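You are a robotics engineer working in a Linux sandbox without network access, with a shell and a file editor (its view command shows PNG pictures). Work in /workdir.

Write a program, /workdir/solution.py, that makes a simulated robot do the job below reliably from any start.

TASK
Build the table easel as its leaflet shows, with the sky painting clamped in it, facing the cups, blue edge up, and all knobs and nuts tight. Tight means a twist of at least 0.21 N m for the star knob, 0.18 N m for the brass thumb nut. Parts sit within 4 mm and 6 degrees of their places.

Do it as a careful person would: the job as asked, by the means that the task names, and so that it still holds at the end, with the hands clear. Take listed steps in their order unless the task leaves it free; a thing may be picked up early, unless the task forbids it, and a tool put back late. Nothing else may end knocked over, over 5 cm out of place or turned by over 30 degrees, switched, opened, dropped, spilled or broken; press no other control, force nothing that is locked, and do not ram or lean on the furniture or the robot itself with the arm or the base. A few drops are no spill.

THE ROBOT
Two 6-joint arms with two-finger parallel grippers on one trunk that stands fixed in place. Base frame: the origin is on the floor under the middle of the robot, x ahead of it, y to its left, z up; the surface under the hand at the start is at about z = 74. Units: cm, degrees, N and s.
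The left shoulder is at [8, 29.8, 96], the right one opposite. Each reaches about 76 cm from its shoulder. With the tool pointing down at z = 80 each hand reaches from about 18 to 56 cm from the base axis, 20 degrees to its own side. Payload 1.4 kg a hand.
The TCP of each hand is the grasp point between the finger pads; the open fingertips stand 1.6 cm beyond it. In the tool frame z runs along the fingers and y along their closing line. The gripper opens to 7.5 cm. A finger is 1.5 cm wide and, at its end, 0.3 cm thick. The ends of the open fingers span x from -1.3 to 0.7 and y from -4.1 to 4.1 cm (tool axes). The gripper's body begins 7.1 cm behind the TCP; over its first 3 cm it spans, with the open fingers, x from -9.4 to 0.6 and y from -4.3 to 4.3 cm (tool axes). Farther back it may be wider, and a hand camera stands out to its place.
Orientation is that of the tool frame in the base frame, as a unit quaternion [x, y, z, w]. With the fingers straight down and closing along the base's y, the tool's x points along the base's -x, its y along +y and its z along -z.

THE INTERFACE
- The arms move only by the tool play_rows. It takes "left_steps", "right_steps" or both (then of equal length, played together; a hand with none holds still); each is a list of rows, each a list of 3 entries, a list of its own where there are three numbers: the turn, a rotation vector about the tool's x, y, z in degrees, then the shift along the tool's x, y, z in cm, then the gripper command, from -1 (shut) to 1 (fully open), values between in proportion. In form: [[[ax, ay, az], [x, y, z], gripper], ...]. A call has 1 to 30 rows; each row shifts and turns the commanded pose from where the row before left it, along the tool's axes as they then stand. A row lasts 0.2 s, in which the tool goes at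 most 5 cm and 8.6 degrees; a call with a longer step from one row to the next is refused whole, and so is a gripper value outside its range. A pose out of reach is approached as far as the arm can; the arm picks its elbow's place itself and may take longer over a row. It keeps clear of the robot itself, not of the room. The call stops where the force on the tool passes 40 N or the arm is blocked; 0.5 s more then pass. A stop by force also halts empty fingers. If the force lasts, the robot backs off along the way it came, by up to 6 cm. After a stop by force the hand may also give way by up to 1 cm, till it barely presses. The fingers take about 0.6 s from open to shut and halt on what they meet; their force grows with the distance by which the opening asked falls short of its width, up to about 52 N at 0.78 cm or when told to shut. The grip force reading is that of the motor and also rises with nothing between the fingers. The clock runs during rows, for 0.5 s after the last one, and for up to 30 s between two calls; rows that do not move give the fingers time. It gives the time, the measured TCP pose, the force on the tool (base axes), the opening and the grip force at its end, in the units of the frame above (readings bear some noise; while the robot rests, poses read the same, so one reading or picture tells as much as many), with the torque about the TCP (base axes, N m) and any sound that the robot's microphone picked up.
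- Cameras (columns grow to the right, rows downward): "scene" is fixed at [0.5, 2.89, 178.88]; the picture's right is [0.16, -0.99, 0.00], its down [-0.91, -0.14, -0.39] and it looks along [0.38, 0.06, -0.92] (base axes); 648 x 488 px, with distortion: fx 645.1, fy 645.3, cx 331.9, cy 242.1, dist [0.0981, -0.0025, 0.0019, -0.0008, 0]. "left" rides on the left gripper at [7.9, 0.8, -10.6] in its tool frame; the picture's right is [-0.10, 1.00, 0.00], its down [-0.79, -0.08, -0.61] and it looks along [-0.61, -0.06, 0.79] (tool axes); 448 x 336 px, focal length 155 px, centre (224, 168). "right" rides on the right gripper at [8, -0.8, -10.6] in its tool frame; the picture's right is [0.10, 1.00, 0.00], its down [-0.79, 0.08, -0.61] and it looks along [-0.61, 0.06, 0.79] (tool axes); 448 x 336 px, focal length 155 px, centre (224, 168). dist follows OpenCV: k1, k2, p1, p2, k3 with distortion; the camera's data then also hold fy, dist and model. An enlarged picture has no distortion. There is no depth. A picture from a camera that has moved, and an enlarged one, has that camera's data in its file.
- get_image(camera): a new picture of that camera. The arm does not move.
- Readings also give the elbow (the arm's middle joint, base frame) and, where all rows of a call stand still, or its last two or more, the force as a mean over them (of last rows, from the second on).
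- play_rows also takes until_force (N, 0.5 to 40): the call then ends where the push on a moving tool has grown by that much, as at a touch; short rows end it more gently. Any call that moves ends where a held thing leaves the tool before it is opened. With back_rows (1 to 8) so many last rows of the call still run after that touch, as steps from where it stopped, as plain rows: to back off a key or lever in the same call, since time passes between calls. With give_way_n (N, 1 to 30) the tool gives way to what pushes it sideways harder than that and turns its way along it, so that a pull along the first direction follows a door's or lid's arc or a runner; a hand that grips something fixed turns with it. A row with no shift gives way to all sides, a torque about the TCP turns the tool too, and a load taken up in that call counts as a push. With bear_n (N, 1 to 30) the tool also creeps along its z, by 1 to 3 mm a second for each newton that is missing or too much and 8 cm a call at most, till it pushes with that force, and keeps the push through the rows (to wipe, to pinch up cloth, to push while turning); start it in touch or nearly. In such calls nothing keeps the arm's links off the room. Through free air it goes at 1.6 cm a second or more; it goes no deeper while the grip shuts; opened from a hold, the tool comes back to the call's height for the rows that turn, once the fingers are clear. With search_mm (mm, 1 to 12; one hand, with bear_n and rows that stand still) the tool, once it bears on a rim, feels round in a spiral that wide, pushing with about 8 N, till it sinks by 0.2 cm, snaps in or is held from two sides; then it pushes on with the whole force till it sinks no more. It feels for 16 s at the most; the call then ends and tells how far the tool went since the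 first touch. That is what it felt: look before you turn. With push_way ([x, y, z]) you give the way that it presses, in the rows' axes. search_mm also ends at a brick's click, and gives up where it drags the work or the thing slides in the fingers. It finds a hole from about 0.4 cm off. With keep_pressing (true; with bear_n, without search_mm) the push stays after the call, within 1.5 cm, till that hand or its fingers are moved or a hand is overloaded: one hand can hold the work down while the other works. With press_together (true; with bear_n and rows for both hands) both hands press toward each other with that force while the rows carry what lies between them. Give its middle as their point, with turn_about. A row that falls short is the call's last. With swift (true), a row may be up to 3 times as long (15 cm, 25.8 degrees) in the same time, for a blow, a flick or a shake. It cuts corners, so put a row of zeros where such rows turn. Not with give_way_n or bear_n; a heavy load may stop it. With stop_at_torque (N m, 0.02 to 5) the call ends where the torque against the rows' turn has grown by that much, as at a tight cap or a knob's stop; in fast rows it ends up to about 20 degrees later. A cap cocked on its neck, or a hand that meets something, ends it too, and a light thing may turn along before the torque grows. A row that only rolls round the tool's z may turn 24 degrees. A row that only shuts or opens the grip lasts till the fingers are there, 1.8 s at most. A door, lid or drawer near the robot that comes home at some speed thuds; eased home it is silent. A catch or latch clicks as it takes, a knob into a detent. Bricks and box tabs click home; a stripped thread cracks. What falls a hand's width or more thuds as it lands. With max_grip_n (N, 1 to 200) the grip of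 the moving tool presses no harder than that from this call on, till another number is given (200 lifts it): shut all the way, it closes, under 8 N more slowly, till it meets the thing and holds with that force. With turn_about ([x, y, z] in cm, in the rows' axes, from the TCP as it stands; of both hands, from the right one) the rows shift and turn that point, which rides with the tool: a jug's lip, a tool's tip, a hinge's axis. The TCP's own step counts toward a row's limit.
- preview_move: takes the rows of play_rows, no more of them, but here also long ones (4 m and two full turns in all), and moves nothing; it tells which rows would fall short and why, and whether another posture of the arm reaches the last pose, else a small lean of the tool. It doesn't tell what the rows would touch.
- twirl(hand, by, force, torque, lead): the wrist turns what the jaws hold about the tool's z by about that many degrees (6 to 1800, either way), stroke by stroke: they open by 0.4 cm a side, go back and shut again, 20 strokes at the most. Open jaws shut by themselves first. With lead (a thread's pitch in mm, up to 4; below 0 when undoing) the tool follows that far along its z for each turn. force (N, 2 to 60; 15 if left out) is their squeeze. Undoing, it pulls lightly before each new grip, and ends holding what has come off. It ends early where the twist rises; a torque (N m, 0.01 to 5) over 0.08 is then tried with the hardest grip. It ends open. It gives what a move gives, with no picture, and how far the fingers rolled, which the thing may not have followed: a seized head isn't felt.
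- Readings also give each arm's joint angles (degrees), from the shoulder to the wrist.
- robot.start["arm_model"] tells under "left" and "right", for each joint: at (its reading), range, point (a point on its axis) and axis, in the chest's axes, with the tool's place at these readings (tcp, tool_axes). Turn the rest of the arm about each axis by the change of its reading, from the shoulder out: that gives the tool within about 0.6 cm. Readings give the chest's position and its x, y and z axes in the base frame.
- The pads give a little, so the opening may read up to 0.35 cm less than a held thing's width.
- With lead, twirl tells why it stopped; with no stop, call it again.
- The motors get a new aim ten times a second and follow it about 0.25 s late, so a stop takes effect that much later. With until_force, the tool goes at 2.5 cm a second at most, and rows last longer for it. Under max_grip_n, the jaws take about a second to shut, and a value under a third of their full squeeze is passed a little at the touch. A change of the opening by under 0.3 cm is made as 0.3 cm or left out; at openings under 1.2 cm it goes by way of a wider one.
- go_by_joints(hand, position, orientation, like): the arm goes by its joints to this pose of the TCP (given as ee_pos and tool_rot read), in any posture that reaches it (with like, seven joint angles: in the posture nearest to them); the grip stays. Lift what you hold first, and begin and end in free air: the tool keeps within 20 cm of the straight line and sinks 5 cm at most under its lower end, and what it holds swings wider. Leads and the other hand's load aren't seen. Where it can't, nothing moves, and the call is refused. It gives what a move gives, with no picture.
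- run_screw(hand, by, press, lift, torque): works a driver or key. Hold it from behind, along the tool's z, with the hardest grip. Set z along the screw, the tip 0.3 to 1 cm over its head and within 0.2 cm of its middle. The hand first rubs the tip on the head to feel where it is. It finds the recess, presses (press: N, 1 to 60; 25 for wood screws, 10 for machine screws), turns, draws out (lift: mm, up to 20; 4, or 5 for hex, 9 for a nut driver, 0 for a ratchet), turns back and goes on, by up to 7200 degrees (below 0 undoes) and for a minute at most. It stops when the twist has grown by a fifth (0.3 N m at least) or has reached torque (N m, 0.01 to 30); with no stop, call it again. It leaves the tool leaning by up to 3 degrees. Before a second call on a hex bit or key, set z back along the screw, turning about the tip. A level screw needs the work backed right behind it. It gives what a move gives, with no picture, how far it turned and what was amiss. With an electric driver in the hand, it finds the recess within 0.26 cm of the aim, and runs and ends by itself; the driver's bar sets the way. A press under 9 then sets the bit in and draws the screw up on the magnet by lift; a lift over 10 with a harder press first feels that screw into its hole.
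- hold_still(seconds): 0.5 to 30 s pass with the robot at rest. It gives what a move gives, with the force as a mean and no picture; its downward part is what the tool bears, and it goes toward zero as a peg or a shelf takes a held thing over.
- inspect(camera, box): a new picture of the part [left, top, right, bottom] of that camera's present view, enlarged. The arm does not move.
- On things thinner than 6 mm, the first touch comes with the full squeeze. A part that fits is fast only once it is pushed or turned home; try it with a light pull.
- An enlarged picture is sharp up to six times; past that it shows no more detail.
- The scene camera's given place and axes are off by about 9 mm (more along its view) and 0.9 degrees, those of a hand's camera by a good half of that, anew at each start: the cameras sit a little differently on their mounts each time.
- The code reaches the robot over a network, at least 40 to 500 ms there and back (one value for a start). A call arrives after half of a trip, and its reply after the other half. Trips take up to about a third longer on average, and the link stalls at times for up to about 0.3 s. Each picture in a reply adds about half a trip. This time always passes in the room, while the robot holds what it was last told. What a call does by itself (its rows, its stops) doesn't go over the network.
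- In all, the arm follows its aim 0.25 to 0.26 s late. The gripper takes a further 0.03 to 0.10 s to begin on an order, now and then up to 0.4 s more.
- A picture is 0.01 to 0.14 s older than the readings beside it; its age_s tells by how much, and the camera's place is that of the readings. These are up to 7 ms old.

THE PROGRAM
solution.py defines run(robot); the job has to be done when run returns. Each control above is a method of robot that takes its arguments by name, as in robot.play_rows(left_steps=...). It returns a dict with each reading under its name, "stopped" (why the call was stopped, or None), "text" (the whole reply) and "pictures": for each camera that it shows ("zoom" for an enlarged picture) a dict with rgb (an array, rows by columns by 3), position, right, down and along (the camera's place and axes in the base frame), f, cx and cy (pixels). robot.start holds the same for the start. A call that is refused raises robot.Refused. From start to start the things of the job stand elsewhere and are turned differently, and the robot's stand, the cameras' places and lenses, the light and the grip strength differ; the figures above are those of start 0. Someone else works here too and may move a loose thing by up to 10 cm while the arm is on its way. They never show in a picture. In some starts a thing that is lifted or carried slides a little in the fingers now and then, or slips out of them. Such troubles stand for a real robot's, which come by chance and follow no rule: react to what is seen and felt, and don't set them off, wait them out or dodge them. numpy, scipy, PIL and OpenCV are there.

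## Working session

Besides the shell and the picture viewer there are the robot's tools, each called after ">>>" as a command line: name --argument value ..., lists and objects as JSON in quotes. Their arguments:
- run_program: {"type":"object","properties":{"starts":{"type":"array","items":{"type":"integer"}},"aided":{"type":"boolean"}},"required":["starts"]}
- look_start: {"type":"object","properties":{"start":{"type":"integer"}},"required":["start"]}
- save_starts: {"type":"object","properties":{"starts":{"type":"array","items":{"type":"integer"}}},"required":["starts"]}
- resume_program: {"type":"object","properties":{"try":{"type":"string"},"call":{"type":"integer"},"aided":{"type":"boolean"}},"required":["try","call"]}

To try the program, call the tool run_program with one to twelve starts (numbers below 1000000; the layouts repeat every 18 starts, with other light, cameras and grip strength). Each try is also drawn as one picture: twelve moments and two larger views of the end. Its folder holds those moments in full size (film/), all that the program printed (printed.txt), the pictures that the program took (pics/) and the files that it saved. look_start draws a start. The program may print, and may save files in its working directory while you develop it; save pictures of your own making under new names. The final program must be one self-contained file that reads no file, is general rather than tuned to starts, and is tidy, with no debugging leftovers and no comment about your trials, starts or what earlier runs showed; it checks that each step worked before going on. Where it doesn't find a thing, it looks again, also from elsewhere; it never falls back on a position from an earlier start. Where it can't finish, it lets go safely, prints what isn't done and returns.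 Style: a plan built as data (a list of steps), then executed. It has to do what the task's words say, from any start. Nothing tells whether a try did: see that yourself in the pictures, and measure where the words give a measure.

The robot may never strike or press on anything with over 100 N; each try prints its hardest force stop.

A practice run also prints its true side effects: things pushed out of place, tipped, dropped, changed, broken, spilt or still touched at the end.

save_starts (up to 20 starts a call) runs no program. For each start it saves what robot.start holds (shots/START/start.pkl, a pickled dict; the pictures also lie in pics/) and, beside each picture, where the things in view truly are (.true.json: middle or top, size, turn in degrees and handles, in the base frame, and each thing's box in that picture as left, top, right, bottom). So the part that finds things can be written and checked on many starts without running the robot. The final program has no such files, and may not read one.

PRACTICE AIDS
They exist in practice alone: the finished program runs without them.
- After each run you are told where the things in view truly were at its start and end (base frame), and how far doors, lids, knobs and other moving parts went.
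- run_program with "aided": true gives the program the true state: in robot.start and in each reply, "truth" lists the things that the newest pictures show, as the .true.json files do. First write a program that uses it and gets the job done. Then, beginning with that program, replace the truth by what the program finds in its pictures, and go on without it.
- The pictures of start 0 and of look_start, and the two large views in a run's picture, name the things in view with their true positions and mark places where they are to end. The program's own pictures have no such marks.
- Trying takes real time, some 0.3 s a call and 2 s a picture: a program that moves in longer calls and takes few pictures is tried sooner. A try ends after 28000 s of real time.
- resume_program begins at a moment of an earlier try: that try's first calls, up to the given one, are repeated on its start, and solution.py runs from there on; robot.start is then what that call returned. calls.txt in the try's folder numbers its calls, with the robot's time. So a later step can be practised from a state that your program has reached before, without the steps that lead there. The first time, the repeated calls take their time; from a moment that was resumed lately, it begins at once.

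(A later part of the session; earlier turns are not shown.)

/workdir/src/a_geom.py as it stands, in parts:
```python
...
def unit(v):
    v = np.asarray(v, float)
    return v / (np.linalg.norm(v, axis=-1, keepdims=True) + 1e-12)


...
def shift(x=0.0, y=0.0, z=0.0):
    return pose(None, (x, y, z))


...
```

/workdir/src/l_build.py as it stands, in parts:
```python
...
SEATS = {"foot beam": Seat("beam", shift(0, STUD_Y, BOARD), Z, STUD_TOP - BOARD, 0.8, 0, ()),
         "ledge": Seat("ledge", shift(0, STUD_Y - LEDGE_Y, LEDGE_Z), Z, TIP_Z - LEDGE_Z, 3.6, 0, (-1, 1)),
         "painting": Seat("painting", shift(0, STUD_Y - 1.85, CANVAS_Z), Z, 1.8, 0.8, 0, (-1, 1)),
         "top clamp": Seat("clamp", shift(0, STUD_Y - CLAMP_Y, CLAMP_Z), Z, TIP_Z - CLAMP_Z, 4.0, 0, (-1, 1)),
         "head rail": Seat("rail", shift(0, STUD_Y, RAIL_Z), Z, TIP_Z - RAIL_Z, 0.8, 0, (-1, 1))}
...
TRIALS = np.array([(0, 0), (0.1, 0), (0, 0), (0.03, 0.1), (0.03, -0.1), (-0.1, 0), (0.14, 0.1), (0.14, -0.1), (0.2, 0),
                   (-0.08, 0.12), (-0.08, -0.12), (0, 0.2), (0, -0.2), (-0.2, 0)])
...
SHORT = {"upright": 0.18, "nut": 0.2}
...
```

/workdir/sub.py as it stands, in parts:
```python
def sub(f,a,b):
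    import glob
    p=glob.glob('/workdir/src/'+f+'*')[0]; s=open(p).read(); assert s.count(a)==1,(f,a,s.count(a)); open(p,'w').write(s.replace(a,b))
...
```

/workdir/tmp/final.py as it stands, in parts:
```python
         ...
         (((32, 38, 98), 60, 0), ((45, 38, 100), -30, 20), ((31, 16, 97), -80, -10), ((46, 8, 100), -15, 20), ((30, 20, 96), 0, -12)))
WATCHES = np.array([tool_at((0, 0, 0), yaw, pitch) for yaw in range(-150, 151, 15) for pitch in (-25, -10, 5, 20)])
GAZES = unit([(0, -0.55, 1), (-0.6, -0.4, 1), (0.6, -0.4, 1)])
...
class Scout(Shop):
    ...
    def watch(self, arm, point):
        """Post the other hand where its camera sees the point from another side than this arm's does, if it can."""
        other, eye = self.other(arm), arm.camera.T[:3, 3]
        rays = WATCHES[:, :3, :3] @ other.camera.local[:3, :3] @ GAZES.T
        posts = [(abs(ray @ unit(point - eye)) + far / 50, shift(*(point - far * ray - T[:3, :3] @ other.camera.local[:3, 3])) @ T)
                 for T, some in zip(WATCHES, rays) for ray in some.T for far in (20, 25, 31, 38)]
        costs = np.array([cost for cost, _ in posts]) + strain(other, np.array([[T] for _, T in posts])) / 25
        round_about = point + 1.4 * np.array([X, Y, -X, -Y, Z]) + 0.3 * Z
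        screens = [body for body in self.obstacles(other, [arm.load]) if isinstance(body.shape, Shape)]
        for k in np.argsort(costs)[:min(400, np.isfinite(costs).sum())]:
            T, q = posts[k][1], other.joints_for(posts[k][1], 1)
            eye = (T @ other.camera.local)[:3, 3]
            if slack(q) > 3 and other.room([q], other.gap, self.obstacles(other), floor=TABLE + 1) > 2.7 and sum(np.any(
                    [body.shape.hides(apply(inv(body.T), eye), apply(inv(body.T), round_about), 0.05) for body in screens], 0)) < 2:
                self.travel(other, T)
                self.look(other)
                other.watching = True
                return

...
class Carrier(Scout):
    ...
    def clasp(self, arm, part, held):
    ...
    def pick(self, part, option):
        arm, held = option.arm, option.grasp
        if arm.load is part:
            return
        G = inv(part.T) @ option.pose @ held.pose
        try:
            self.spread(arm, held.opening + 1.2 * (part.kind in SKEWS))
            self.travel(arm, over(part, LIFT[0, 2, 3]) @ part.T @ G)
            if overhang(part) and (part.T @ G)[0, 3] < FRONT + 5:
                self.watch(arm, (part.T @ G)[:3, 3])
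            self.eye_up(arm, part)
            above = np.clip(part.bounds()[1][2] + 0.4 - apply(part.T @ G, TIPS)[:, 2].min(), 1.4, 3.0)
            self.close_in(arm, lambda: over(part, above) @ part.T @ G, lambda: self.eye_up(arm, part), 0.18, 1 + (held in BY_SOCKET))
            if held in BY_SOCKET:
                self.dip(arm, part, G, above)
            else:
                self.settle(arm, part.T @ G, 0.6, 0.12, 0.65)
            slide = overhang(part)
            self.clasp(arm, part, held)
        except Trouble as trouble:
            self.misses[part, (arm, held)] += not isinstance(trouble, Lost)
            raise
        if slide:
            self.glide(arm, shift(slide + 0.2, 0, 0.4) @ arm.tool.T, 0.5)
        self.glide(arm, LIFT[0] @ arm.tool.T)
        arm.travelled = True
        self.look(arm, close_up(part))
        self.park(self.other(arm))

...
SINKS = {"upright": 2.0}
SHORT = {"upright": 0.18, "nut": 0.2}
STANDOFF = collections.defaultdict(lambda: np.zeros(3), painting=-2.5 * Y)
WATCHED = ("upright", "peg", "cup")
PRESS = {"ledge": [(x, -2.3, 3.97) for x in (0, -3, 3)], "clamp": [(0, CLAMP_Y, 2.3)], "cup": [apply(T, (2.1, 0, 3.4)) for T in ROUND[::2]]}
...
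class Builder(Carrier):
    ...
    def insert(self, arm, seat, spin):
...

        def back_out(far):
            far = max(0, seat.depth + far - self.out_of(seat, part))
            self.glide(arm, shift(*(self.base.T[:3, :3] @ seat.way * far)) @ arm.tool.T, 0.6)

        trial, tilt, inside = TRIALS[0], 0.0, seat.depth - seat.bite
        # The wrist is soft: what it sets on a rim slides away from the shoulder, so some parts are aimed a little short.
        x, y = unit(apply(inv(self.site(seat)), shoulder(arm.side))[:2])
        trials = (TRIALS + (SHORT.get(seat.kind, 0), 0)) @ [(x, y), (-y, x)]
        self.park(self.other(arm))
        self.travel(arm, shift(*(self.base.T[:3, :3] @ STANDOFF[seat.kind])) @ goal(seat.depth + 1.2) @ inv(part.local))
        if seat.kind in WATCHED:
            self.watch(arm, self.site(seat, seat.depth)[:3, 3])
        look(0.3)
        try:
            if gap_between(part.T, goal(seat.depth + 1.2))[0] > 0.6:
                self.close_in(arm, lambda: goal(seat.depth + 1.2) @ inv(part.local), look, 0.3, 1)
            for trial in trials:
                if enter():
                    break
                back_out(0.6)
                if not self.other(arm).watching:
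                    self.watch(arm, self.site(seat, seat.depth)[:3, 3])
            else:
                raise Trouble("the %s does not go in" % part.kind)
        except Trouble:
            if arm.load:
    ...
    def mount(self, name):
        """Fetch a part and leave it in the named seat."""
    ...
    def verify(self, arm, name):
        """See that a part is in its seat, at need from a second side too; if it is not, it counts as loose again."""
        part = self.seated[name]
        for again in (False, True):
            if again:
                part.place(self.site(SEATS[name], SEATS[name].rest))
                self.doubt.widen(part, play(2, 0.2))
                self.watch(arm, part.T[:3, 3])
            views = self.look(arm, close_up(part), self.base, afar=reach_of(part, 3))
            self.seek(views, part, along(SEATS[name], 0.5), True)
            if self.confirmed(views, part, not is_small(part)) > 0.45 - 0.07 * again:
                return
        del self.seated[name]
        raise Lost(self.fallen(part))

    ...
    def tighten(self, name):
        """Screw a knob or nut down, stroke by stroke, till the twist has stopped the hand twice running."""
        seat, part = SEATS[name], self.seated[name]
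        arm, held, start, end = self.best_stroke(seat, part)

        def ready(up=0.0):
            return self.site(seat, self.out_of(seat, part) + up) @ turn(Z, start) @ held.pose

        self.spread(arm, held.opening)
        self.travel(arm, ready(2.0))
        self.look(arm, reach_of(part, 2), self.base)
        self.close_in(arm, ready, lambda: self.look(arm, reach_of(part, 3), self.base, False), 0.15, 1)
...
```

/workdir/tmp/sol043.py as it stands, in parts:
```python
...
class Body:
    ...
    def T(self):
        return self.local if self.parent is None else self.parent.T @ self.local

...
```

```bash
cd /workdir && cat t66.py ent.py && python ent.py "cup" 045 046 | cut -c1-200 | head -90
```

```text
import pickle, sys, re, glob, numpy as np
from scipy.spatial.transform import Rotation as Ro
np.set_printoptions(precision=2,suppress=True,linewidth=200)
import os; ALL=os.environ.get("ALL"); kind=sys.argv[1]; NAME={'nut':'brass thumb nut','knob':'star knob'}[kind]
for d in sorted(sum([glob.glob('runs/%s*'%r) for r in sys.argv[2:]],[])):
    L=[l.rstrip() for l in open(d+'/log.txt') if '  study' not in l]
    want={}; on=None
    for i,l in enumerate(L):
        if 'STEP' in l: on=re.search(r'mount (\w+) '+kind,l); first=True; watch=False
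        if on and ' watch ' in l: watch=True
        if on and ' choose ' in l: side=l.split()[5]
        if on and ' entry ' in l:
            b=[x for x in L[:i] if ' seen ' in x][-1]
            arr=lambda s:[np.array(x.split(),float) for x in re.findall(r'\[([^\]]*)\]',s)]
            nxt=[x for x in L[i:] if ' seen ' in x][0]
            want[int(b.split()[1][1:])]=(on[1],side,arr(b)[0],arr(l)[0],arr(b)[3][2],watch,first,arr(nxt)[0][2]); first=False
    f=open(d+'/replies.pkl','rb'); n=-1; last=None
    while want:
        try: name,k,r=pickle.load(f)
        except EOFError: break
        n+=1
        if 'left_tool_rot' in r: last=r
        if n in want:
            which,side,seen,trial,yaw,watch,first,post=want.pop(n)
            T=r.get('truth') or last['truth']
            nuts=[np.array(t['centre']) for t in T if t['name']==NAME]
            bar=[t for t in T if t['name']==('head rail' if kind=='nut' else 'foot beam')]
            if not bar: continue
            a=np.radians(yaw); s=1 if which=='right' else -1
            by=np.radians(bar[0]['yaw']); by+=np.pi*(np.cos(by-a)<0)
            stud=np.array(bar[0]['centre'][:2])+s*(5 if kind=='nut' else 10)*np.array([np.cos(by),np.sin(by)])
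            nut=max(nuts,key=lambda p:p[2]); R=Ro.from_quat(last[side+'_tool_rot']).as_matrix()
            fw=-R[:2,0]/np.linalg.norm(R[:2,0]); sd=np.array([-fw[1],fw[0]])
            tr=np.array([[np.cos(a),-np.sin(a)],[np.sin(a),np.cos(a)]])@trial
            true=np.array([(nut[:2]-stud)@fw,(nut[:2]-stud)@sd]); bel=seen[:2]+[tr@fw,tr@sd]
            if first or ALL: print(d[5:],which,side[0],'W' if watch else '-','pitch %2.0f'%np.degrees(np.arccos(-R[2,2])),'true',true,'believed',bel,'err',bel-true,'IN' if post<(.9 if kind=='nut' else 1.05) else 'rim')
import sys,re,glob
for run in sys.argv[2:]:
  for d in sorted(glob.glob('/workdir/runs/%s*'%run)):
    L=[l.rstrip() for l in open(d+'/log.txt') if '  study' not in l and '  play' not in l and ' align ' not in l]
    on=False
    for i,l in enumerate(L):
        if 'STEP' in l:
            on=re.search(sys.argv[1],l)
            if on: print(d[-11:],l[:60])
        if not on: continue
        g=lambda s:re.sub(r'\s+',' ',' '.join(re.findall(r'\[[^\]]*\]',s)[:2]))
        if 'choose' in l or 'TROUBLE' in l or 'snug' in l: print('   ',l[:110])
        if ' entry ' in l:
            b=[x for x in L[:i] if ' seen ' in x][-1]; m=re.findall(r'\[[^\]]*\]',l)
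            print('    ',l.split()[1],'trial',m[0],'pre',g(b),'| read',re.sub(r'\s+',' ',m[1]),'| post',g(L[i+1]))
        if ' seated ' in l: print('     last',g([x for x in L[:i] if ' seen ' in x][-1]),'seated',g(l), l.split()[0])
45_start180 2585 #1174 STEP 22 mount left cup cpu 270 real 2577
    2585 #1174 choose cup 1.5 right 1
     #1210 trial [0. 0.] pre [-0.02 -0.03 1.44] [ 0. -0.2 0. ] | read [0.2 0.09 0.35] | post [ 0.17 -0.02 0.32] [ 0. -0. 0.]
     last [0.25 0.03 0.06] [ 0.1 -0.4 -0.1] seated [-0.05 0.13 0.08] [-0.1 0.2 90. ] 2689
45_start180 2689 #1222 STEP 23 mount right cup cpu 281 real 2652
    2689 #1222 choose cup 5.9 left 6
     #1272 trial [0. 0.] pre [-0.11 -0.16 1.17] [-0.2 -0. -0.1] | read [-0.15 -0.06 0.2 ] | post [-0.18 -0.02 0.18] [ 0.2 0.5 -0.1]
     last [-0.18 -0.02 0.18] [ 0.2 0.5 -0.1] seated [0.04 0.12 0.1 ] [ 0.9 -0.4 -90. ] 2829
45_start187 2226 #1173 STEP 22 mount left cup cpu 253 real 2287
    2226 #1173 choose cup 3.8 right 2
     #1207 trial [0. 0.] pre [-0.03 -0.06 1.39] [0.1 0.2 0.1] | read [0.2 0.05 0.64] | post [0.19 0.01 0.68] [ 0.1 0.7 -0. ]
     #1224 trial [ 0.04 -0.09] pre [-0.13 -0. 1.1 ] [-0. 0.1 0.1] | read [ 0.15 -0.05 0.38] | post [ 0. -0.06 0.4 ] [0. 3.6 0. ]
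     last [-0. -0.07 0.02] [0.1 1.3 0. ] seated [ 0.04 0.05 -0. ] [ -0.9 0.3 105. ] 2327
45_start187 2327 #1236 STEP 23 mount right cup cpu 263 real 2383
    2327 #1236 choose cup 5.1 left 6
     #1268 trial [0. 0.] pre [ 0.05 -0.01 1.41] [ 0.1 -0.1 -0. ] | read [0.15 0.05 0.29] | post [0.1 0.06 0.13] [-0.1 0. -0.3]
     last [0.1 0.06 0.13] [-0.1 0. -0.3] seated [0.06 0.14 0.13] [ 1.6 0.9 -90. ] 2408
45_start188 2201 #1146 STEP 22 mount left cup cpu 301 real 2388
    2201 #1146 choose cup 1.7 left 1
     #1183 trial [0. 0.] pre [-0.12 0.03 1.31] [-0. 0.1 -0.1] | read [-0.01 0.09 0.19] | post [0.03 0.02 0.22] [ 0.3 -0.1 -0.2]
     last [-0.03 0.02 -0.05] [ 0.2 2.8 -0.2] seated [ 0.02 0.01 -0.17] [-3.3 1.8 90. ] 2273
45_start188 2273 #1195 STEP 23 mount right cup cpu 310 real 2456
    2273 #1195 choose cup 1.8 left 1
     #1234 trial [0. 0.] pre [0.03 0. 1.42] [0.1 0.1 0.2] | read [0.14 0.02 0.11] | post [ 0.13 -0.02 0.08] [-0.2 -0.2 -0.2]
     last [ 0.13 -0.02 0.08] [-0.2 -0.2 -0.2] seated [0.02 0.13 0.07] [ 0.5 -0.4 90. ] 2350
45_start189 2474 #1215 STEP 22 mount left cup cpu 250 real 2481
    2474 #1215 choose cup 1.2 left 1
     #1259 trial [0. 0.] pre [-0.05 0.01 1.36] [-0.3 -0.1 0. ] | read [0.08 0.1 0.27] | post [0.11 0.09 0.27] [-0. -0. -0.]
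     last [0.08 0.06 0.05] [-0.1 -0.3 -0. ] seated [-0.02 0.06 0.07] [ 0.4 0.3 90. ] 2576
45_start189 2576 #1271 STEP 23 mount right cup cpu 259 real 2572
    2576 #1271 choose cup 1.1 left 1
     #1302 trial [0. 0.] pre [ 0.03 -0.03 1.32] [-0.1 -0.3 -0.2] | read [0.03 0.03 0.32] | post [-0.01 -0.05 0.36] [0. 1.3 0.3]
     last [ 0.13 -0.03 0.05] [-0. -0.4 0.2] seated [0.01 0.11 0.06] [ 0.3 0.1 90. ] 2659
45_start191 2386 #1260 STEP 22 mount left cup cpu 282 real 2434
    2386 #1260 choose cup 1.4 right 1
     #1286 trial [0. 0.] pre [-0.09 -0.02 1.31] [ 0.1 0.2 -0. ] | read [ 0.86 -0.09 0.93] | post [0.72 0.68 1.03] [-0.1 1.6 -0.5]
     #1306 trial [ 0.01 -0.1 ] pre [ 0.02 -0.11 1.33] [-0. 0.2 -0. ] | read [ 0.12 -0.02 0.3 ] | post [0.03 0.01 0.32] [-0.5 0.9 0.1]
     last [0.29 0.02 0.01] [-0.4 -2.7 -0.2] seated [ 0.05 -0.06 -0.09] [-2.4 3. 90. ] 2478
45_start191 2478 #1318 STEP 23 mount right cup cpu 294 real 2517
    2478 #1318 choose cup 2.4 left 2
     #1351 trial [0. 0.] pre [0.04 0.07 1.36] [-0. -0.3 -0.2] | read [ 0.01 -0.04 0.19] | post [-0.12 -0.04 0.24] [ 0. 2.6 -0. ]
     last [ 0.05 -0.01 0.02] [0. 0.2 0.1] seated [0.05 0.03 0.01] [-1. 1. 75.] 2559
45_start193 2235 #1058 STEP 22 mount left cup cpu 236 real 2308
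    2279 #1084 choose cup 8.1 left 6
     #1115 trial [0. 0.] pre [-0.06 0.04 1.37] [ 0.2 0.6 -0.1] | read [-0.04 0.03 0.25] | post [-0.07 0.03 0.25] [ 0. 0.4 -0. ]
     last [-0.17 0.09 0.2 ] [-0.1 1.1 -0.2] seated [-0. 0.02 0.23] [ -2. -0.8 -60. ] 2351
    2378 #1140 snug 0.05 [([35.8, 1.9, 77.5], -61.0, 0), ([29.0, 6.1, 76.7], -163.0, 0), ([39.1, -22.4, 75.7], 67.
45_start193 2378 #1140 STEP 23 mount right cup cpu 254 real 2423
    2378 #1140 choose cup 1.4 right 1
     #1179 trial [0. 0.] pre [0.08 0.11 1.38] [ 0.1 -0.1 0.1] | read [ 0.02 -0. 0.18] | post [ 0.07 -0.01 0.19] [-0. 0.4 0.1]
     last [ 0.07 -0.01 0.19] [-0. 0.4 0.1] seated [-0.01 0.03 0.1 ] [ 0.3 -0.1 90. ] 2472
45_start194 2287 #1148 STEP 22 mount left cup cpu 269 real 2405
    2287 #1148 choose cup 2.5 right 2
     #1179 trial [0. 0.] pre [0.04 0.05 1.33] [ 0.3 -0.1 0.1] | read [ 0.01 -0.13 0.26] | post [ 0.06 -0.03 0.28] [ 0.1 -0.8 -0.2]
     last [ 0.15 -0.03 0.06] [ 0.1 -0.8 0. ] seated [0.01 0.11 0.09] [ 0.1 -0.3 105. ] 2361
45_start194 2361 #1191 STEP 23 mount right cup cpu 277 real 2461
    2361 #1191 choose cup 1.7 right 1
     #1223 trial [0. 0.] pre [0. 0.05 1.41] [-0.1 0.1 0.2] | read [ 0.26 -0.12 0.45] | post 
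     #1241 trial [ 0.  -0.1] pre [ 0.08 -0.09 1.36] [ 0.2 0.1 -0.1] | read [ 0.85 -0.01 0.84] | post 
     #1259 trial [0. 0.] pre [0.03 0.08 1.46] [ 0.1 -0.2 0.3] | read [0.2 0.02 0.35] | post 
     last [ 0.12 -0.03 0.06] [-0.2 1.7 -0. ] seated [ 0.05 0.12 -0.05] [-0.6 1.1 90. ] 2485
46_start199 2251 #1108 STEP 22 mount left cup cpu 205 real 3010
    2251 #1108 choose cup 1.4 right 1
     #1138 trial [0. 0.] pre [-0.02 -0.04 1.24] [ 0. 0.1 -0.2] | read [0.06 0. 0.34] | post [0.1 0.03 0.34] [ 0. -0.2 -0. ]
     last [0.09 0.05 0.1 ] [-0.1 -0.3 -0.2] seated [-0.07 0.07 0.1 ] [ 0.5 0.1 90. ] 2317
46_start199 2317 #1150 STEP 23 mount right cup cpu 215 real 3101
    2317 #1150 choose cup 1.8 right 1
     #1188 trial [0. 0.] pre [0.16 0.07 1.4 ] [ 0.1 -0.1 0. ] | read [ 0.07 -0.05 0.28] | post 
     last [ 0.08 -0.07 -0.01] [-0.2 1.2 -0. ] seated [0.01 0.05 0.01] [-0.7 1.7 90. ] 2405
46_start200 2703 #1552 STEP 22 mount left cup cpu 355 real 3881
    2703 #1552 choose cup 1.8 right 1
     #1587 trial [0. 0.] pre [ 0.02 -0.1 1.26] [-0.2 -0.1 -0.2] | read [0.15 0.13 0.49] | post [ 0.08 -0.01 0.45] [-0.1 2.6 -0.4]
     last [0.18 0.01 0.08] [-0.1 -0.9 -0.3] seated [-0.05 -0.02 0.14] [-0.1 0.1 90. ] 2777
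46_start200 2777 #1599 STEP 23 mount right cup cpu 366 real 3962
    2777 #1599 choose cup 1.9 left 1
     #1633 trial [0. 0.] pre [-0. -0.01 1.37] [ 0.1 -0.1 0.1] | read [-0. 0.04 0.16] | post [ 0.04 -0.01 0.14] [-0.1 0. -0. ]
     last [ 0.04 -0.01 0.14] [-0.1 0. -0. ] seated [0.01 0.07 0.08] [ 0.2 -0.2 90. ] 2851
46_start202 2437 #1075 STEP 22 mount left cup cpu 234 real 3114
    2437 #1075 choose cup 1.9 right 2
     #1109 trial [0. 0.] pre [-0.19 -0.04 1.32] [0.1 0.2 0.1] | read [-0.01 0. 0.27] | post [0.06 0.06 0.27] [-0.1 -0.7 0.1]
     last [ 0.08 -0.01 0.07] [ 0.1 -0.5 -0.2] seated [-0.02 0.08 0.07] [ 0.6 -0.1 105. ] 2524
46_start202 2524 #1121 STEP 23 mount right cup cpu 242 real 3217
    2524 #1121 choose cup 3.5 right 1
     #1154 trial [0. 0.] pre [-0.04 0.07 1.38] [-0. -0.1 0.2] | read [ 0.05 -0.11 0.28] | post [ 0.08 -0.06 0.34] [-0.1 -0.2 0.1]
     last [ 0.18 -0.01 0.05] [ 0. -0.6 -0.1] seated [-0.01 0.1 0.08] [-0.1 -0.4 90. ] 2610
46_start203 2462 #1195 STEP 22 mount left cup cpu 296 real 3229
    2462 #1195 choose cup 2.2 right 1
     #1225 trial [0. 0.] pre [-0.03 0.05 1.3 ] [-0.1 0.1 0.2] | read [0.03 0.05 0.32] | post 
     last [ 0.05 -0.03 0.04] [ 0. 0.4 -0. ] seated [ 0.04 -0.01 0.15] [-0. -1.2 90. ] 2528
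46_start203 2528 #1237 STEP 23 mount right cup cpu 306 real 3310
```

```bash
cd /workdir && cp -r src bak/src_2130 && grep -h -o "heard.*" runs/04[2-6]*/log.txt | sort | uniq -c | sort -rn | head; grep -n "heard\|did not close" runs/04[2-6]*/log.txt | cut -c1-170 | head -40; cat dbg.py | head -70; cat sub.py; cat t29.py
```

```text
      1 heard: thud
runs/043_start173/log.txt:121: 159 #49 TROUBLE mount the fingers did not close on the beam
runs/045_start191/log.txt:117: 132 #45 TROUBLE mount the fingers did not close on the beam
runs/046_start201/log.txt:825:1436 #652 TROUBLE mount the fingers did not close on the peg 
runs/046_start201/log.txt:1671:2938 #1384   play l 1  [ 43.14  11.99 103.98] F [3.4, -1.7, 1.4] M [0.05, 0.04, 0.01] gap 3.92 heard: thud
runs/046_start201/log.txt:1699:2965 #1401 TROUBLE tighten the fingers did not close on the nut 
runs/046_start201/log.txt:1712:2983 #1412 TROUBLE tighten the fingers did not close on the nut 
runs/046_start201/log.txt:1749:3061 #1448 TROUBLE tighten the fingers did not close on the nut 
runs/046_start201/log.txt:1762:3073 #1457 TROUBLE tighten the fingers did not close on the nut 
runs/046_start201/log.txt:1776:3094 #1469 TROUBLE tighten the fingers did not close on the nut 
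runs/046_start201/log.txt:1806:3163 #1502 TROUBLE tighten the fingers did not close on the nut 
runs/046_start201/log.txt:1817:3175 #1511 TROUBLE tighten the fingers did not close on the nut 
runs/046_start201/log.txt:1828:3186 #1520 TROUBLE tighten the fingers did not close on the nut 
import pickle, time as _time, traceback
_LOG = open("log.txt", "w"); _N = [0]; _T0 = _time.time(); _NOW = [0]
np.set_printoptions(precision=2, suppress=True, linewidth=200)
def say(*a):
    print("%4.0f #%d" % (_NOW[0], _C[0]), *a, file=_LOG, flush=True)
def _draw(view, bodies, screens):
    im = view.rgb.copy()
    for b in bodies:
        P, D = view.visible(b, screens)
        if len(P) == 0: continue
        U, N, _, Q = view.normals(b.T, P, D); o, w = view.edges_near(U, N, 2)
        for u, oo, ww in zip(U, o, w):
            cv2.circle(im, (int(u[0] * 16), int(u[1] * 16)), 10, (0, 255, 255) if ww > 0 and abs(oo) < 1 else (255, 0, 0), -1, cv2.LINE_AA, 4)
    return im
def note(what, *a):
    if what == "play":
        side, n, options, r = a; _NOW[0] = r["time"]
        extra = " | ".join(l for l in r["text"].split("\n") if l and not l.startswith(("time", "left_", "right_", "chest", "truth", "left joints", "right joints")))[:300]
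        say("  play", side[0], n, options or "", np.array(r[side + "_ee_pos"]), "F", r[side + "_wrist_force"], "M", r[side + "_torque"], "gap", r[side + "_finger_gap"], extra)
    elif what == "study":
        views, shares, shop = a; _N[0] += 1
        say("  study", _N[0], " ".join("%s %.2f/%d" % (b.kind, s, n) for b, (s, n) in shares.items()))
        scr = shop.screens(); ims = [_draw(v, list(shares), scr) for v in views]
        h = max(i.shape[0] for i in ims)
        cv2.imwrite("v%03d.jpg" % _N[0], np.hstack([np.pad(i, ((0, h - len(i)), (0, 0), (0, 0))) for i in ims])[..., ::-1])
    elif what != "try":
        say(what, *a)
NAMES = {'easel base': 'base', 'foot beam': 'beam', 'star knob': 'knob', 'easel upright': 'upright', 'ledge peg': 'peg', 'canvas ledge': 'ledge', 'sky painting': 'painting', 'top clamp': 'clamp', 'head rail': 'rail', 'brass thumb nut': 'nut', 'dipper cup': 'cup'}
def truth_pose(t):
    T = on_table(t['centre'][0], t['centre'][1], t['yaw'])
    if t['name'] == 'easel upright': T = T @ shift(0, -13.1, .9) @ turn(X, -90)
    if t['name'] == 'sky painting': T = T @ shift(z=.8)
    return T
def fmt(T):
    return "%s %s" % (T[:3, 3].round(2), np.degrees(log3(T[:3, :3])).round(1))
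class Rec:
    """logs replies so that a run can be replayed offline"""
    def __init__(self, robot):
        self.robot, self.start, self.Refused = robot, robot.start, robot.Refused
        self.f = open("replies.pkl", "wb"); self.save("start", {}, robot.start)
    def save(self, name, k, r):
        r = dict(r); r["pictures"] = {c: dict(p, rgb=cv2.imencode(".png", p["rgb"])[1]) for c, p in (r.get("pictures") or {}).items()}
        pickle.dump((name, k, r), self.f); self.f.flush()
    def __getattr__(self, name):
        def call(**k):
            r = getattr(self.robot, name)(**k); self.save(name, k, r); _C[0] += 1; return r
        return call
_C = [0]
import sys, types, os
def _expose():
    m = sys.modules.setdefault(__name__, types.ModuleType(__name__)); m.__dict__.update(globals())
class _P(pickle.Pickler):
    def persistent_id(self, o):
        if isinstance(o, Shape):
            return next((k for k, s in SHAPES.items() if s is o), None)
        return "robot" if isinstance(o, Rec) else None
    def reducer_override(self, o):
        if isinstance(o, type) and globals().get(o.__name__) is o: return (eval, ("__import__('builtins')._G[%r]" % o.__name__,))
        return NotImplemented
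RESUME = None; UPTO = 99
def checkpoint(w, k, step):
    if RESUME and k < RESUME[1] or k > UPTO: return False
    _P(open("state_%s.pkl" % k, "wb")).dump((_C[0], w)); say("STEP", k, *step[:1], step[1] if len(step) > 1 and isinstance(step[1], str) else "", "cpu %.0f real %.0f" % (_time.process_time(), _time.time() - _T0))
    return True
def begin(robot):
    return restore(robot, "/workdir/runs/%s/state_%d.pkl" % RESUME) if RESUME else Builder(Rec(robot))
def restore(robot, path):
    import builtins; builtins._G = globals()
    rec = Rec(robot)
    class U(pickle.Unpickler):
def sub(f,a,b):
    import glob
    p=glob.glob('/workdir/src/'+f+'*')[0]; s=open(p).read(); assert s.count(a)==1,(f,a,s.count(a)); open(p,'w').write(s.replace(a,b))
def cut(f,a,b,new):
    """replace from the start of a up to (not including) b"""
    import glob
    p=glob.glob('/workdir/src/'+f+'*')[0]; s=open(p).read(); assert s.count(a)==1,(f,a,s.count(a)); i=s.index(a); j=s.index(b,i+1) if b else len(s); open(p,'w').write(s[:i]+new+s[j:])
import sys
sys.argv=sys.argv
from replay import *
import numpy as np
def rp(d,stop,src=None):
    d=os.path.abspath(d); code=open(src or d+'/solution.py').read(); os.makedirs('/workdir/tmp/replay',exist_ok=True); os.chdir('/workdir/tmp/replay')
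    G={'__name__':'sol'}; exec(compile(code,'solution.py','exec'),G); G['Rec'].save=lambda *a:None; G['checkpoint']=lambda *a:True
    shoot=G['Shop'].shoot; G['SHOTS']=[]
    def keep(self,*a,**k): G['W']=self; v=shoot(self,*a,**k); G['SHOTS']=G['SHOTS'][-5:]+[v]; return v
    G['Shop'].shoot=keep
    return G
import pickle,builtins
def load(G,d,k,robot):
    builtins._G=G
    class U(pickle.Unpickler):
        def persistent_load(self,k): return robot if k=='robot' else G['SHAPES'][k]
    return U(open('%s/state_%d.pkl'%(d,k),'rb')).load()
def resume(run,k,stop,src=None,patch=None):
    """replay run from step k till call stop"""
    d='/workdir/runs/'+run; G=rp(d,stop,src); R=Replay(d,10**9)
    import re; n0=int(re.search(r'#(\d+)',open(d+'/log.txt').read())[1]); R.n=n0
    c,w=load(G,d,k,R)
    if 'upgrade' in G: G['upgrade'](w)
    while R.n<c: pickle.load(R.f); R.n+=1
    R.stop=stop; G['_C'][0]=c; G['W']=w
    if patch: patch(G)
    try:
        for step in G['PLAN'][k:]: G['attempt'](w,step)
    except End: pass
    os.chdir('/workdir'); return G
if __name__=='__main__':
    exec(open('/workdir/dev.py').read())
    ims=[]
    for run,stop in (('034_start54',35),('034_start56',34),('034_start62',34),('034_start63',34)):
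        G=resume(run,1,stop); w=G['W']
        for v in G['SHOTS'][-2:]:
            arm=w.arms[0] if w.arms[0].reading[1,3]<45 else w.arms[1]
            im=draw(v,arm.fingers,w.screens(),2 if v.size[0]<500 else 1.4)
            ims.append(im)
        print(run,[ (a.side,fmt(inv(a.mount)@a.camera.local)) if 0 else untwist(inv(a.mount)@a.camera.local) for a in w.arms])
    sheet(ims[:2]+ims[2:8:2]+ims[3:4],cols=2)
```

```bash
cd /workdir && grep -h " seated .*\(nut\|knob\|peg\)" runs/04[56]*/log.txt | sed -E 's/ +/ /g; s/\[\(.*//' | awk '{print}' | sed -E 's/^ ?[0-9]+ #[0-9]+ seated //' | sort -k2,2 -s | awk '{printf "%s\n",$0}' | sed -E 's/([0-9]\.[0-9]{2})[0-9]+/\1/g' | paste - - | cut -c1-200
```

```text
left knob [0.02 0.03 0.79] [ -0.1 -0. 120. ] 0.71 0.71 	right knob [0.01 0.02 0.78] [ 0.3 -0.1 45. ] 0.82 0.80 
left knob [ 0.02 -0.01 0.79] [-0.3 0.3 90. ] 0.73 0.73 	right knob [-0.04 0. 0.86] [-0.3 0.1 45. ] 0.85 0.83 
left knob [-0.03 0. 0.78] [-0.1 0.1 90. ] 0.90 0.90 	right knob [-0.02 0.03 0.8 ] [ 0.3 -0.2 60. ] 0.88 0.88 
left knob [-0.04 -0.02 0.77] [ 0.1 0.1 75. ] 0.88 0.88 	right knob [0. 0.02 0.77] [-0.6 0.4 60. ] 0.80 0.80 
left knob [0.01 0.01 0.77] [ 0.2 -0.3 135. ] 0.86 0.82 	right knob [ 0.03 -0.03 0.73] [ 0.1 0.1 135. ] 0.70 0.70 
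left knob [ 0.04 -0.01 0.76] [-0.6 0.3 60. ] 0.77 0.75 	right knob [-0. -0.01 0.79] [ 0.1 0.1 45. ] 0.80 0.80 
left knob [-0.01 0. 0.78] [ 0.1 -0.1 150. ] 0.68 0.68 	right knob [-0.02 0.01 0.7 ] [ 0.1 0. -150. ] 0.84 0.84 
left knob [-0.03 -0.02 0.82] [ 0.4 -0.2 60. ] 0.84 0.77 	right knob [-0.01 0.03 0.75] [ -0.1 0.3 135. ] 0.74 0.74 
left knob [-0. -0. 0.83] [ 0.7 0.3 -45. ] 0.8 0.8 	right knob [ 0.02 -0.01 0.8 ] [ 0.5 0.4 -30. ] 0.73 0.73 
left knob [-0.02 -0.01 0.81] [-0.7 0.1 30. ] 0.85 0.85 	right knob [-0.02 -0. 0.82] [-0.3 0.1 75. ] 0.77 0.77 
left knob [ 0.01 -0. 0.85] [ 0. 0.1 90. ] 0.73 0.73 	right knob [0. 0.01 0.84] [-0.4 0.4 60. ] 0.72 0.72 
left knob [-0.03 -0. 0.78] [ -0.3 0.7 150. ] 0.91 0.88 	right knob [-0.03 0.01 0.8 ] [ -0.5 0.8 135. ] 0.79 0.79 
left knob [-0.02 -0.02 0.8 ] [ 0.2 -0.1 75. ] 0.72 0.70 	right knob [0.03 0.02 0.79] [ -0.1 0.3 120. ] 0.70 0.70 
left knob [-0.01 -0.01 0.67] [ 0.2 -0. 75. ] 0.72 0.72 	right knob [ 0.02 -0.01 0.76] [-0.1 0.2 60. ] 0.70 0.70 
left knob [-0.08 0.01 0.85] [ -0.2 -0.1 -60. ] 0.78 0.78 	right knob [ 0.02 -0.02 0.73] [ -0. 0. -30.] 0.74 0.74 
left knob [-0.01 -0. 0.79] [ 0.2 -0.1 60. ] 0.79 0.79 	right knob [-0.01 -0.03 0.79] [-0.1 0.1 45. ] 0.76 0.76 
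left nut [ 0.06 -0.01 0.79] [ 0.1 -0.1 -0. ] 0.95 0.95 	right nut [0.13 0.06 0.75] [ 0.6 -0.3 30. ] 0.98 0.96 
left nut [-0.01 -0.06 0.72] [ 0.2 -0.1 30. ] 0.96 0.96 	right nut [-0. -0. 0.64] [ 0.6 -0.4 30. ] 0.94 0.94 
left nut [-0.1 -0.09 0.8 ] [ 0.3 -0.2 45. ] 0.98 0.98 	right nut [-0.12 -0.05 0.7 ] [ 0.4 -0.3 30. ] 0.95 0.94 
left nut [-0.01 0.03 0.64] [ 0.4 -0.9 105. ] 0.96 0.95 	right nut [0.01 0. 0.66] [ -0.5 1. -180. ] 0.89 0.87 
left nut [-0.04 -0.01 0.69] [-0.3 -0.5 0. ] 0.95 0.95 	right nut [-0. -0.06 0.66] [-0.3 -0.6 0. ] 0.96 0.96 
left nut [ 0.01 -0.03 0.68] [ 0.4 -0.5 105. ] 0.99 0.99 	right nut [ 0.02 -0.06 0.71] [ 0.6 -0.9 105. ] 0.96 0.96 
left nut [-0.06 -0.01 0.68] [-0.1 -0.3 15. ] 0.91 0.91 	right nut [-0.01 0.19 0.95] [-0.3 0.3 90. ] 0.86 0.86 
left nut [-0.13 -0. 0.67] [ 0.5 -0.4 30. ] 0.94 0.93 	right nut [0.02 0.01 0.66] [ 0.5 -0.2 30. ] 0.95 0.94 
left nut [-0.02 -0.01 0.65] [-0.8 0.2 45. ] 0.92 0.89 	right nut [-0.07 -0.11 0.68] [-0.6 0. 30. ] 0.92 0.91 
left nut [-0.04 -0.04 0.73] [ 0.4 -0.2 45. ] 0.93 0.93 	right nut [-0. 0.05 0.68] [ 0. 0. 30.] 0.09 0.09 
right nut [ 0.05 -0.34 -0.51] [0.2 1.5 0. ] 0.42 0.41 	left nut [0.05 0.03 0.61] [ 0.7 -0.7 45. ] 0.96 0.96 
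right nut [-0.15 -0.1 0.76] [ 0.6 -0.5 45. ] 0.89 0.89 	left nut [ 0. -0.03 0.7 ] [-0.1 -0.5 15. ] 0.94 0.94 
right nut [-0.09 0.05 0.7 ] [-0.1 -0.5 15. ] 0.93 0.93 	left nut [-0.03 0. 0.68] [ 0.3 -0.9 45. ] 0.96 0.96 
right nut [-0.08 0.03 0.69] [ 0.3 -0.8 30. ] 0.94 0.94 	left nut [-0.11 -0.06 0.73] [ 0.6 -0.5 30. ] 0.95 0.95 
right nut [ 0.03 -0.06 0.73] [ 0.7 -0.7 105. ] 0.92 0.92 	left nut [-0.03 -0.03 0.69] [-0.4 -0.7 15. ] 0.97 0.96 
right nut [-0.02 -0. 0.65] [-0.3 -0.5 15. ] 0.97 0.97 	right peg [-0.01 -0.01 -0.23] [ 0.1 -0.5 90. ] 0.76 0.72 
left peg [ 0.02 -0.02 0.02] [ -0.4 0.1 120. ] 0.89 0.89 	right peg [-0.01 0. 0. ] [ 0.7 -1.2 105. ] 0.89 0.88 
left peg [-0.02 -0.02 -0.04] [ 0.3 1.1 -135. ] 0.78 0.78 	right peg [-0.01 0.02 0.26] [-0.1 -0.5 90. ] 0.97 0.97 
left peg [0.01 0.03 0.03] [ 0.4 0.8 -135. ] 0.83 0.80 	right peg [ 0.01 -0.03 -0.04] [ 0.1 -0.1 45. ] 0.81 0.81 
left peg [ 0.05 -0.04 0.08] [ 0.1 1. -135. ] 0.87 0.87 	right peg [-0.01 0.05 0.33] [-0.2 -0.3 90. ] 0.61 0.61 
left peg [-0.01 -0.15 -0.01] [ -0.5 -0.5 -90. ] 0.82 0.82 	right peg [0. 0.02 0.06] [ -0.5 -0.3 -90. ] 0.82 0.82 
left peg [ 0.01 -0.01 0.03] [ -0.3 -0. -120. ] 0.83 0.83 	right peg [0.01 0.02 0.05] [ 0.1 -0.1 -90. ] 0.82 0.82 
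left peg [ 0.02 -0.04 0.08] [ -0.3 -0.1 -105. ] 0.71 0.71 	right peg [-0.04 -0.03 -0.03] [-0.1 0.1 90. ] 0.76 0.74 
left peg [ 0.01 -0.07 0.05] [ -0.5 -0.5 -90. ] 0.85 0.85 	right peg [ 0.02 -0.02 -0. ] [ 0.7 -0.4 90. ] 0.80 0.80 
left peg [0. 0.06 0.01] [ 0.5 1.6 -135. ] 0.83 0.82 	right peg [ 0. -0.04 -0. ] [ 1.3 -1.4 90. ] 0.77 0.77 
left peg [-0. 0.03 0.06] [ 0.4 0.6 -135. ] 0.85 0.85 	right peg [-0.03 0.04 0.1 ] [-0.1 0.3 90. ] 0.80 0.76 
left peg [-0.04 0. -0.08] [-0.4 0.6 90. ] 0.73 0.69 	right peg [0.03 0.03 0.04] [-0.4 0.7 90. ] 0.55 0.55 
left peg [0. 0.06 0.02] [ 1.2 -1.2 105. ] 0.77 0.77 	right peg [-0.01 -0.09 0.29] [-1.2 1.5 90. ] 0.72 0.72 
left peg [ 0.03 -0.04 -0.02] [ 0.4 -0.5 90. ] 0.82 0.82 	right peg [-0.05 -0.09 -0.04] [ 0.2 -0. 90. ] 0.84 0.84 
left peg [-0.02 -0.06 0.03] [ -0.1 0. -90. ] 0.83 0.83 	right peg [-0.01 0.01 0.03] [ 0.7 -1. 90. ] 0.83 0.82 
left peg [-0. 0.04 0.03] [ 0.7 -1.2 90. ] 0.84 0.82 	
```

```bash
cd /workdir && cat > ed14.py <<'E'
from sub import *
sub('i_', "for pitch in (-25, -10, 5, 20)])", "for pitch in (-25, -10, 5, 20, 35, 50)])")
sub('i_', "posts = [(abs(ray @ unit(point - eye)) + far / 50, shift(",
          "posts = [(abs(ray @ unit(point - eye)) + far / 50 + 0.3 * (T[2, 2] > -0.9),\n                  shift(")
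sub('l_', 'SHORT = {"upright": 0.18, "nut": 0.2}', 'SHORT = {"upright": 0.18, "nut": 0.22, "cup": 0.08}\nSTRETCH = {"nut": (2, 1)}')
sub('l_', 'WATCHED = ("upright", "peg", "cup")', 'WATCHED = ("upright", "peg", "cup", "nut")\nPLAIN = {"nut": 0.65, "knob": 0.52}')
sub('l_', "trials = (TRIALS + (SHORT.get(seat.kind, 0), 0)) @ [(x, y), (-y, x)]",
          "trials = (TRIALS * STRETCH.get(seat.kind, 1) + (SHORT.get(seat.kind, 0), 0)) @ [(x, y), (-y, x)]")
sub('l_', "            for trial in trials:\n", "            for trial in trials[:2 if seat.kind == \"cup\" else None]:\n")
sub('l_', "> 0.45 - 0.07 * again:", "> PLAIN.get(part.kind, 0.45) - 0.07 * again:")
sub('l_', """        seat, part = SEATS[name], self.seated[name]
        arm, held, start, end""", """        self.mount(name)
        seat, part = SEATS[name], self.seated[name]
        arm, held, start, end""")
sub('l_', """            self.clasp(arm, part, held)
            press, drop""", """            try:
                self.clasp(arm, part, held)
            except Trouble:
                self.verify(arm, name)
                raise
            press, drop""")
E
python ed14.py && grep -n "fetch\|empty_hands" src/*.py
```

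```text
src/k_carry.py:234:    def empty_hands(self, but=None):
src/l_build.py:139:        def fetching(seat, key, found, ghosts=()):
src/l_build.py:145:            totals += np.min([np.full(len(spots), HOPELESS)] + [fetching(seat, (arm, held), found) + strain(arm, spots[:, None, None] @ runs).min(1)
src/l_build.py:162:                    cost += min([HOPELESS] + [put.cost + fetching(seat, key, found, ghosts) for key, put in puts.items()])
src/l_build.py:174:        self.empty_hands()
src/l_build.py:183:        self.empty_hands()
src/l_build.py:203:        self.empty_hands()
src/l_build.py:225:    def fetch(self, seat):
src/l_build.py:227:        self.empty_hands(seat.kind)
src/l_build.py:332:            put = self.fetch(seat)
src/l_build.py:486:        self.empty_hands()
```

```bash
cd /workdir && grep -n "self.grasp\|self.load" src/e_arm.py && sed -n 70,100p dbg.py && cat wrap.py && cat allfake.sh
```

```text
42:        self.load, self.grasp, self.watching, self.travelled = None, None, False, False
    class U(pickle.Unpickler):
        def persistent_load(self, k): return rec if k == "robot" else SHAPES[k]
    _C[0], w = U(open(path, "rb")).load()
    upgrade(w)
    return w
def truths(w, kind):
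    return [(t["centre"], t["yaw"], t["tilt"]) for t in w.reply.get("truth", []) if NAMES.get(t["name"]) in (kind, "base")]
def which(g):
    return next((h.grasps.index(g) for h in HANDLING.values() if g in h.grasps), -1)
def upgrade(w):
    if not hasattr(w, "holder"):
        p = w.parts[7]; w.holder = Body("holder", HOLDER, np.eye(4), p); w.fixtures.append(w.holder)
        if p.parent or abs(p.T[2, 3] - TABLE - 0.8) > 0.2: w.holder.parent = None; w.holder.local = shift(0, 0, 0)
    return w
_run = run
def run(robot):
    try: _run(robot)
    except Exception: say(traceback.format_exc()); print(traceback.format_exc()[-400:])
    say("END cpu %.0f real %.0f" % (_time.process_time(), _time.time() - _T0))
export OMP_NUM_THREADS=1; cd /workdir; L="${@:-0 1 2 3 4 5 6 7 8 9 10 11 12 13 14 15 16 17}"; echo $L | tr ' ' '\n' | xargs -P 2 -I{} sh -c 'python fake.py {} > tmp/f{}.txt 2>&1'; for s in $L; do cat tmp/f$s.txt | uniq -f2 | head -${N:-12}; done
```

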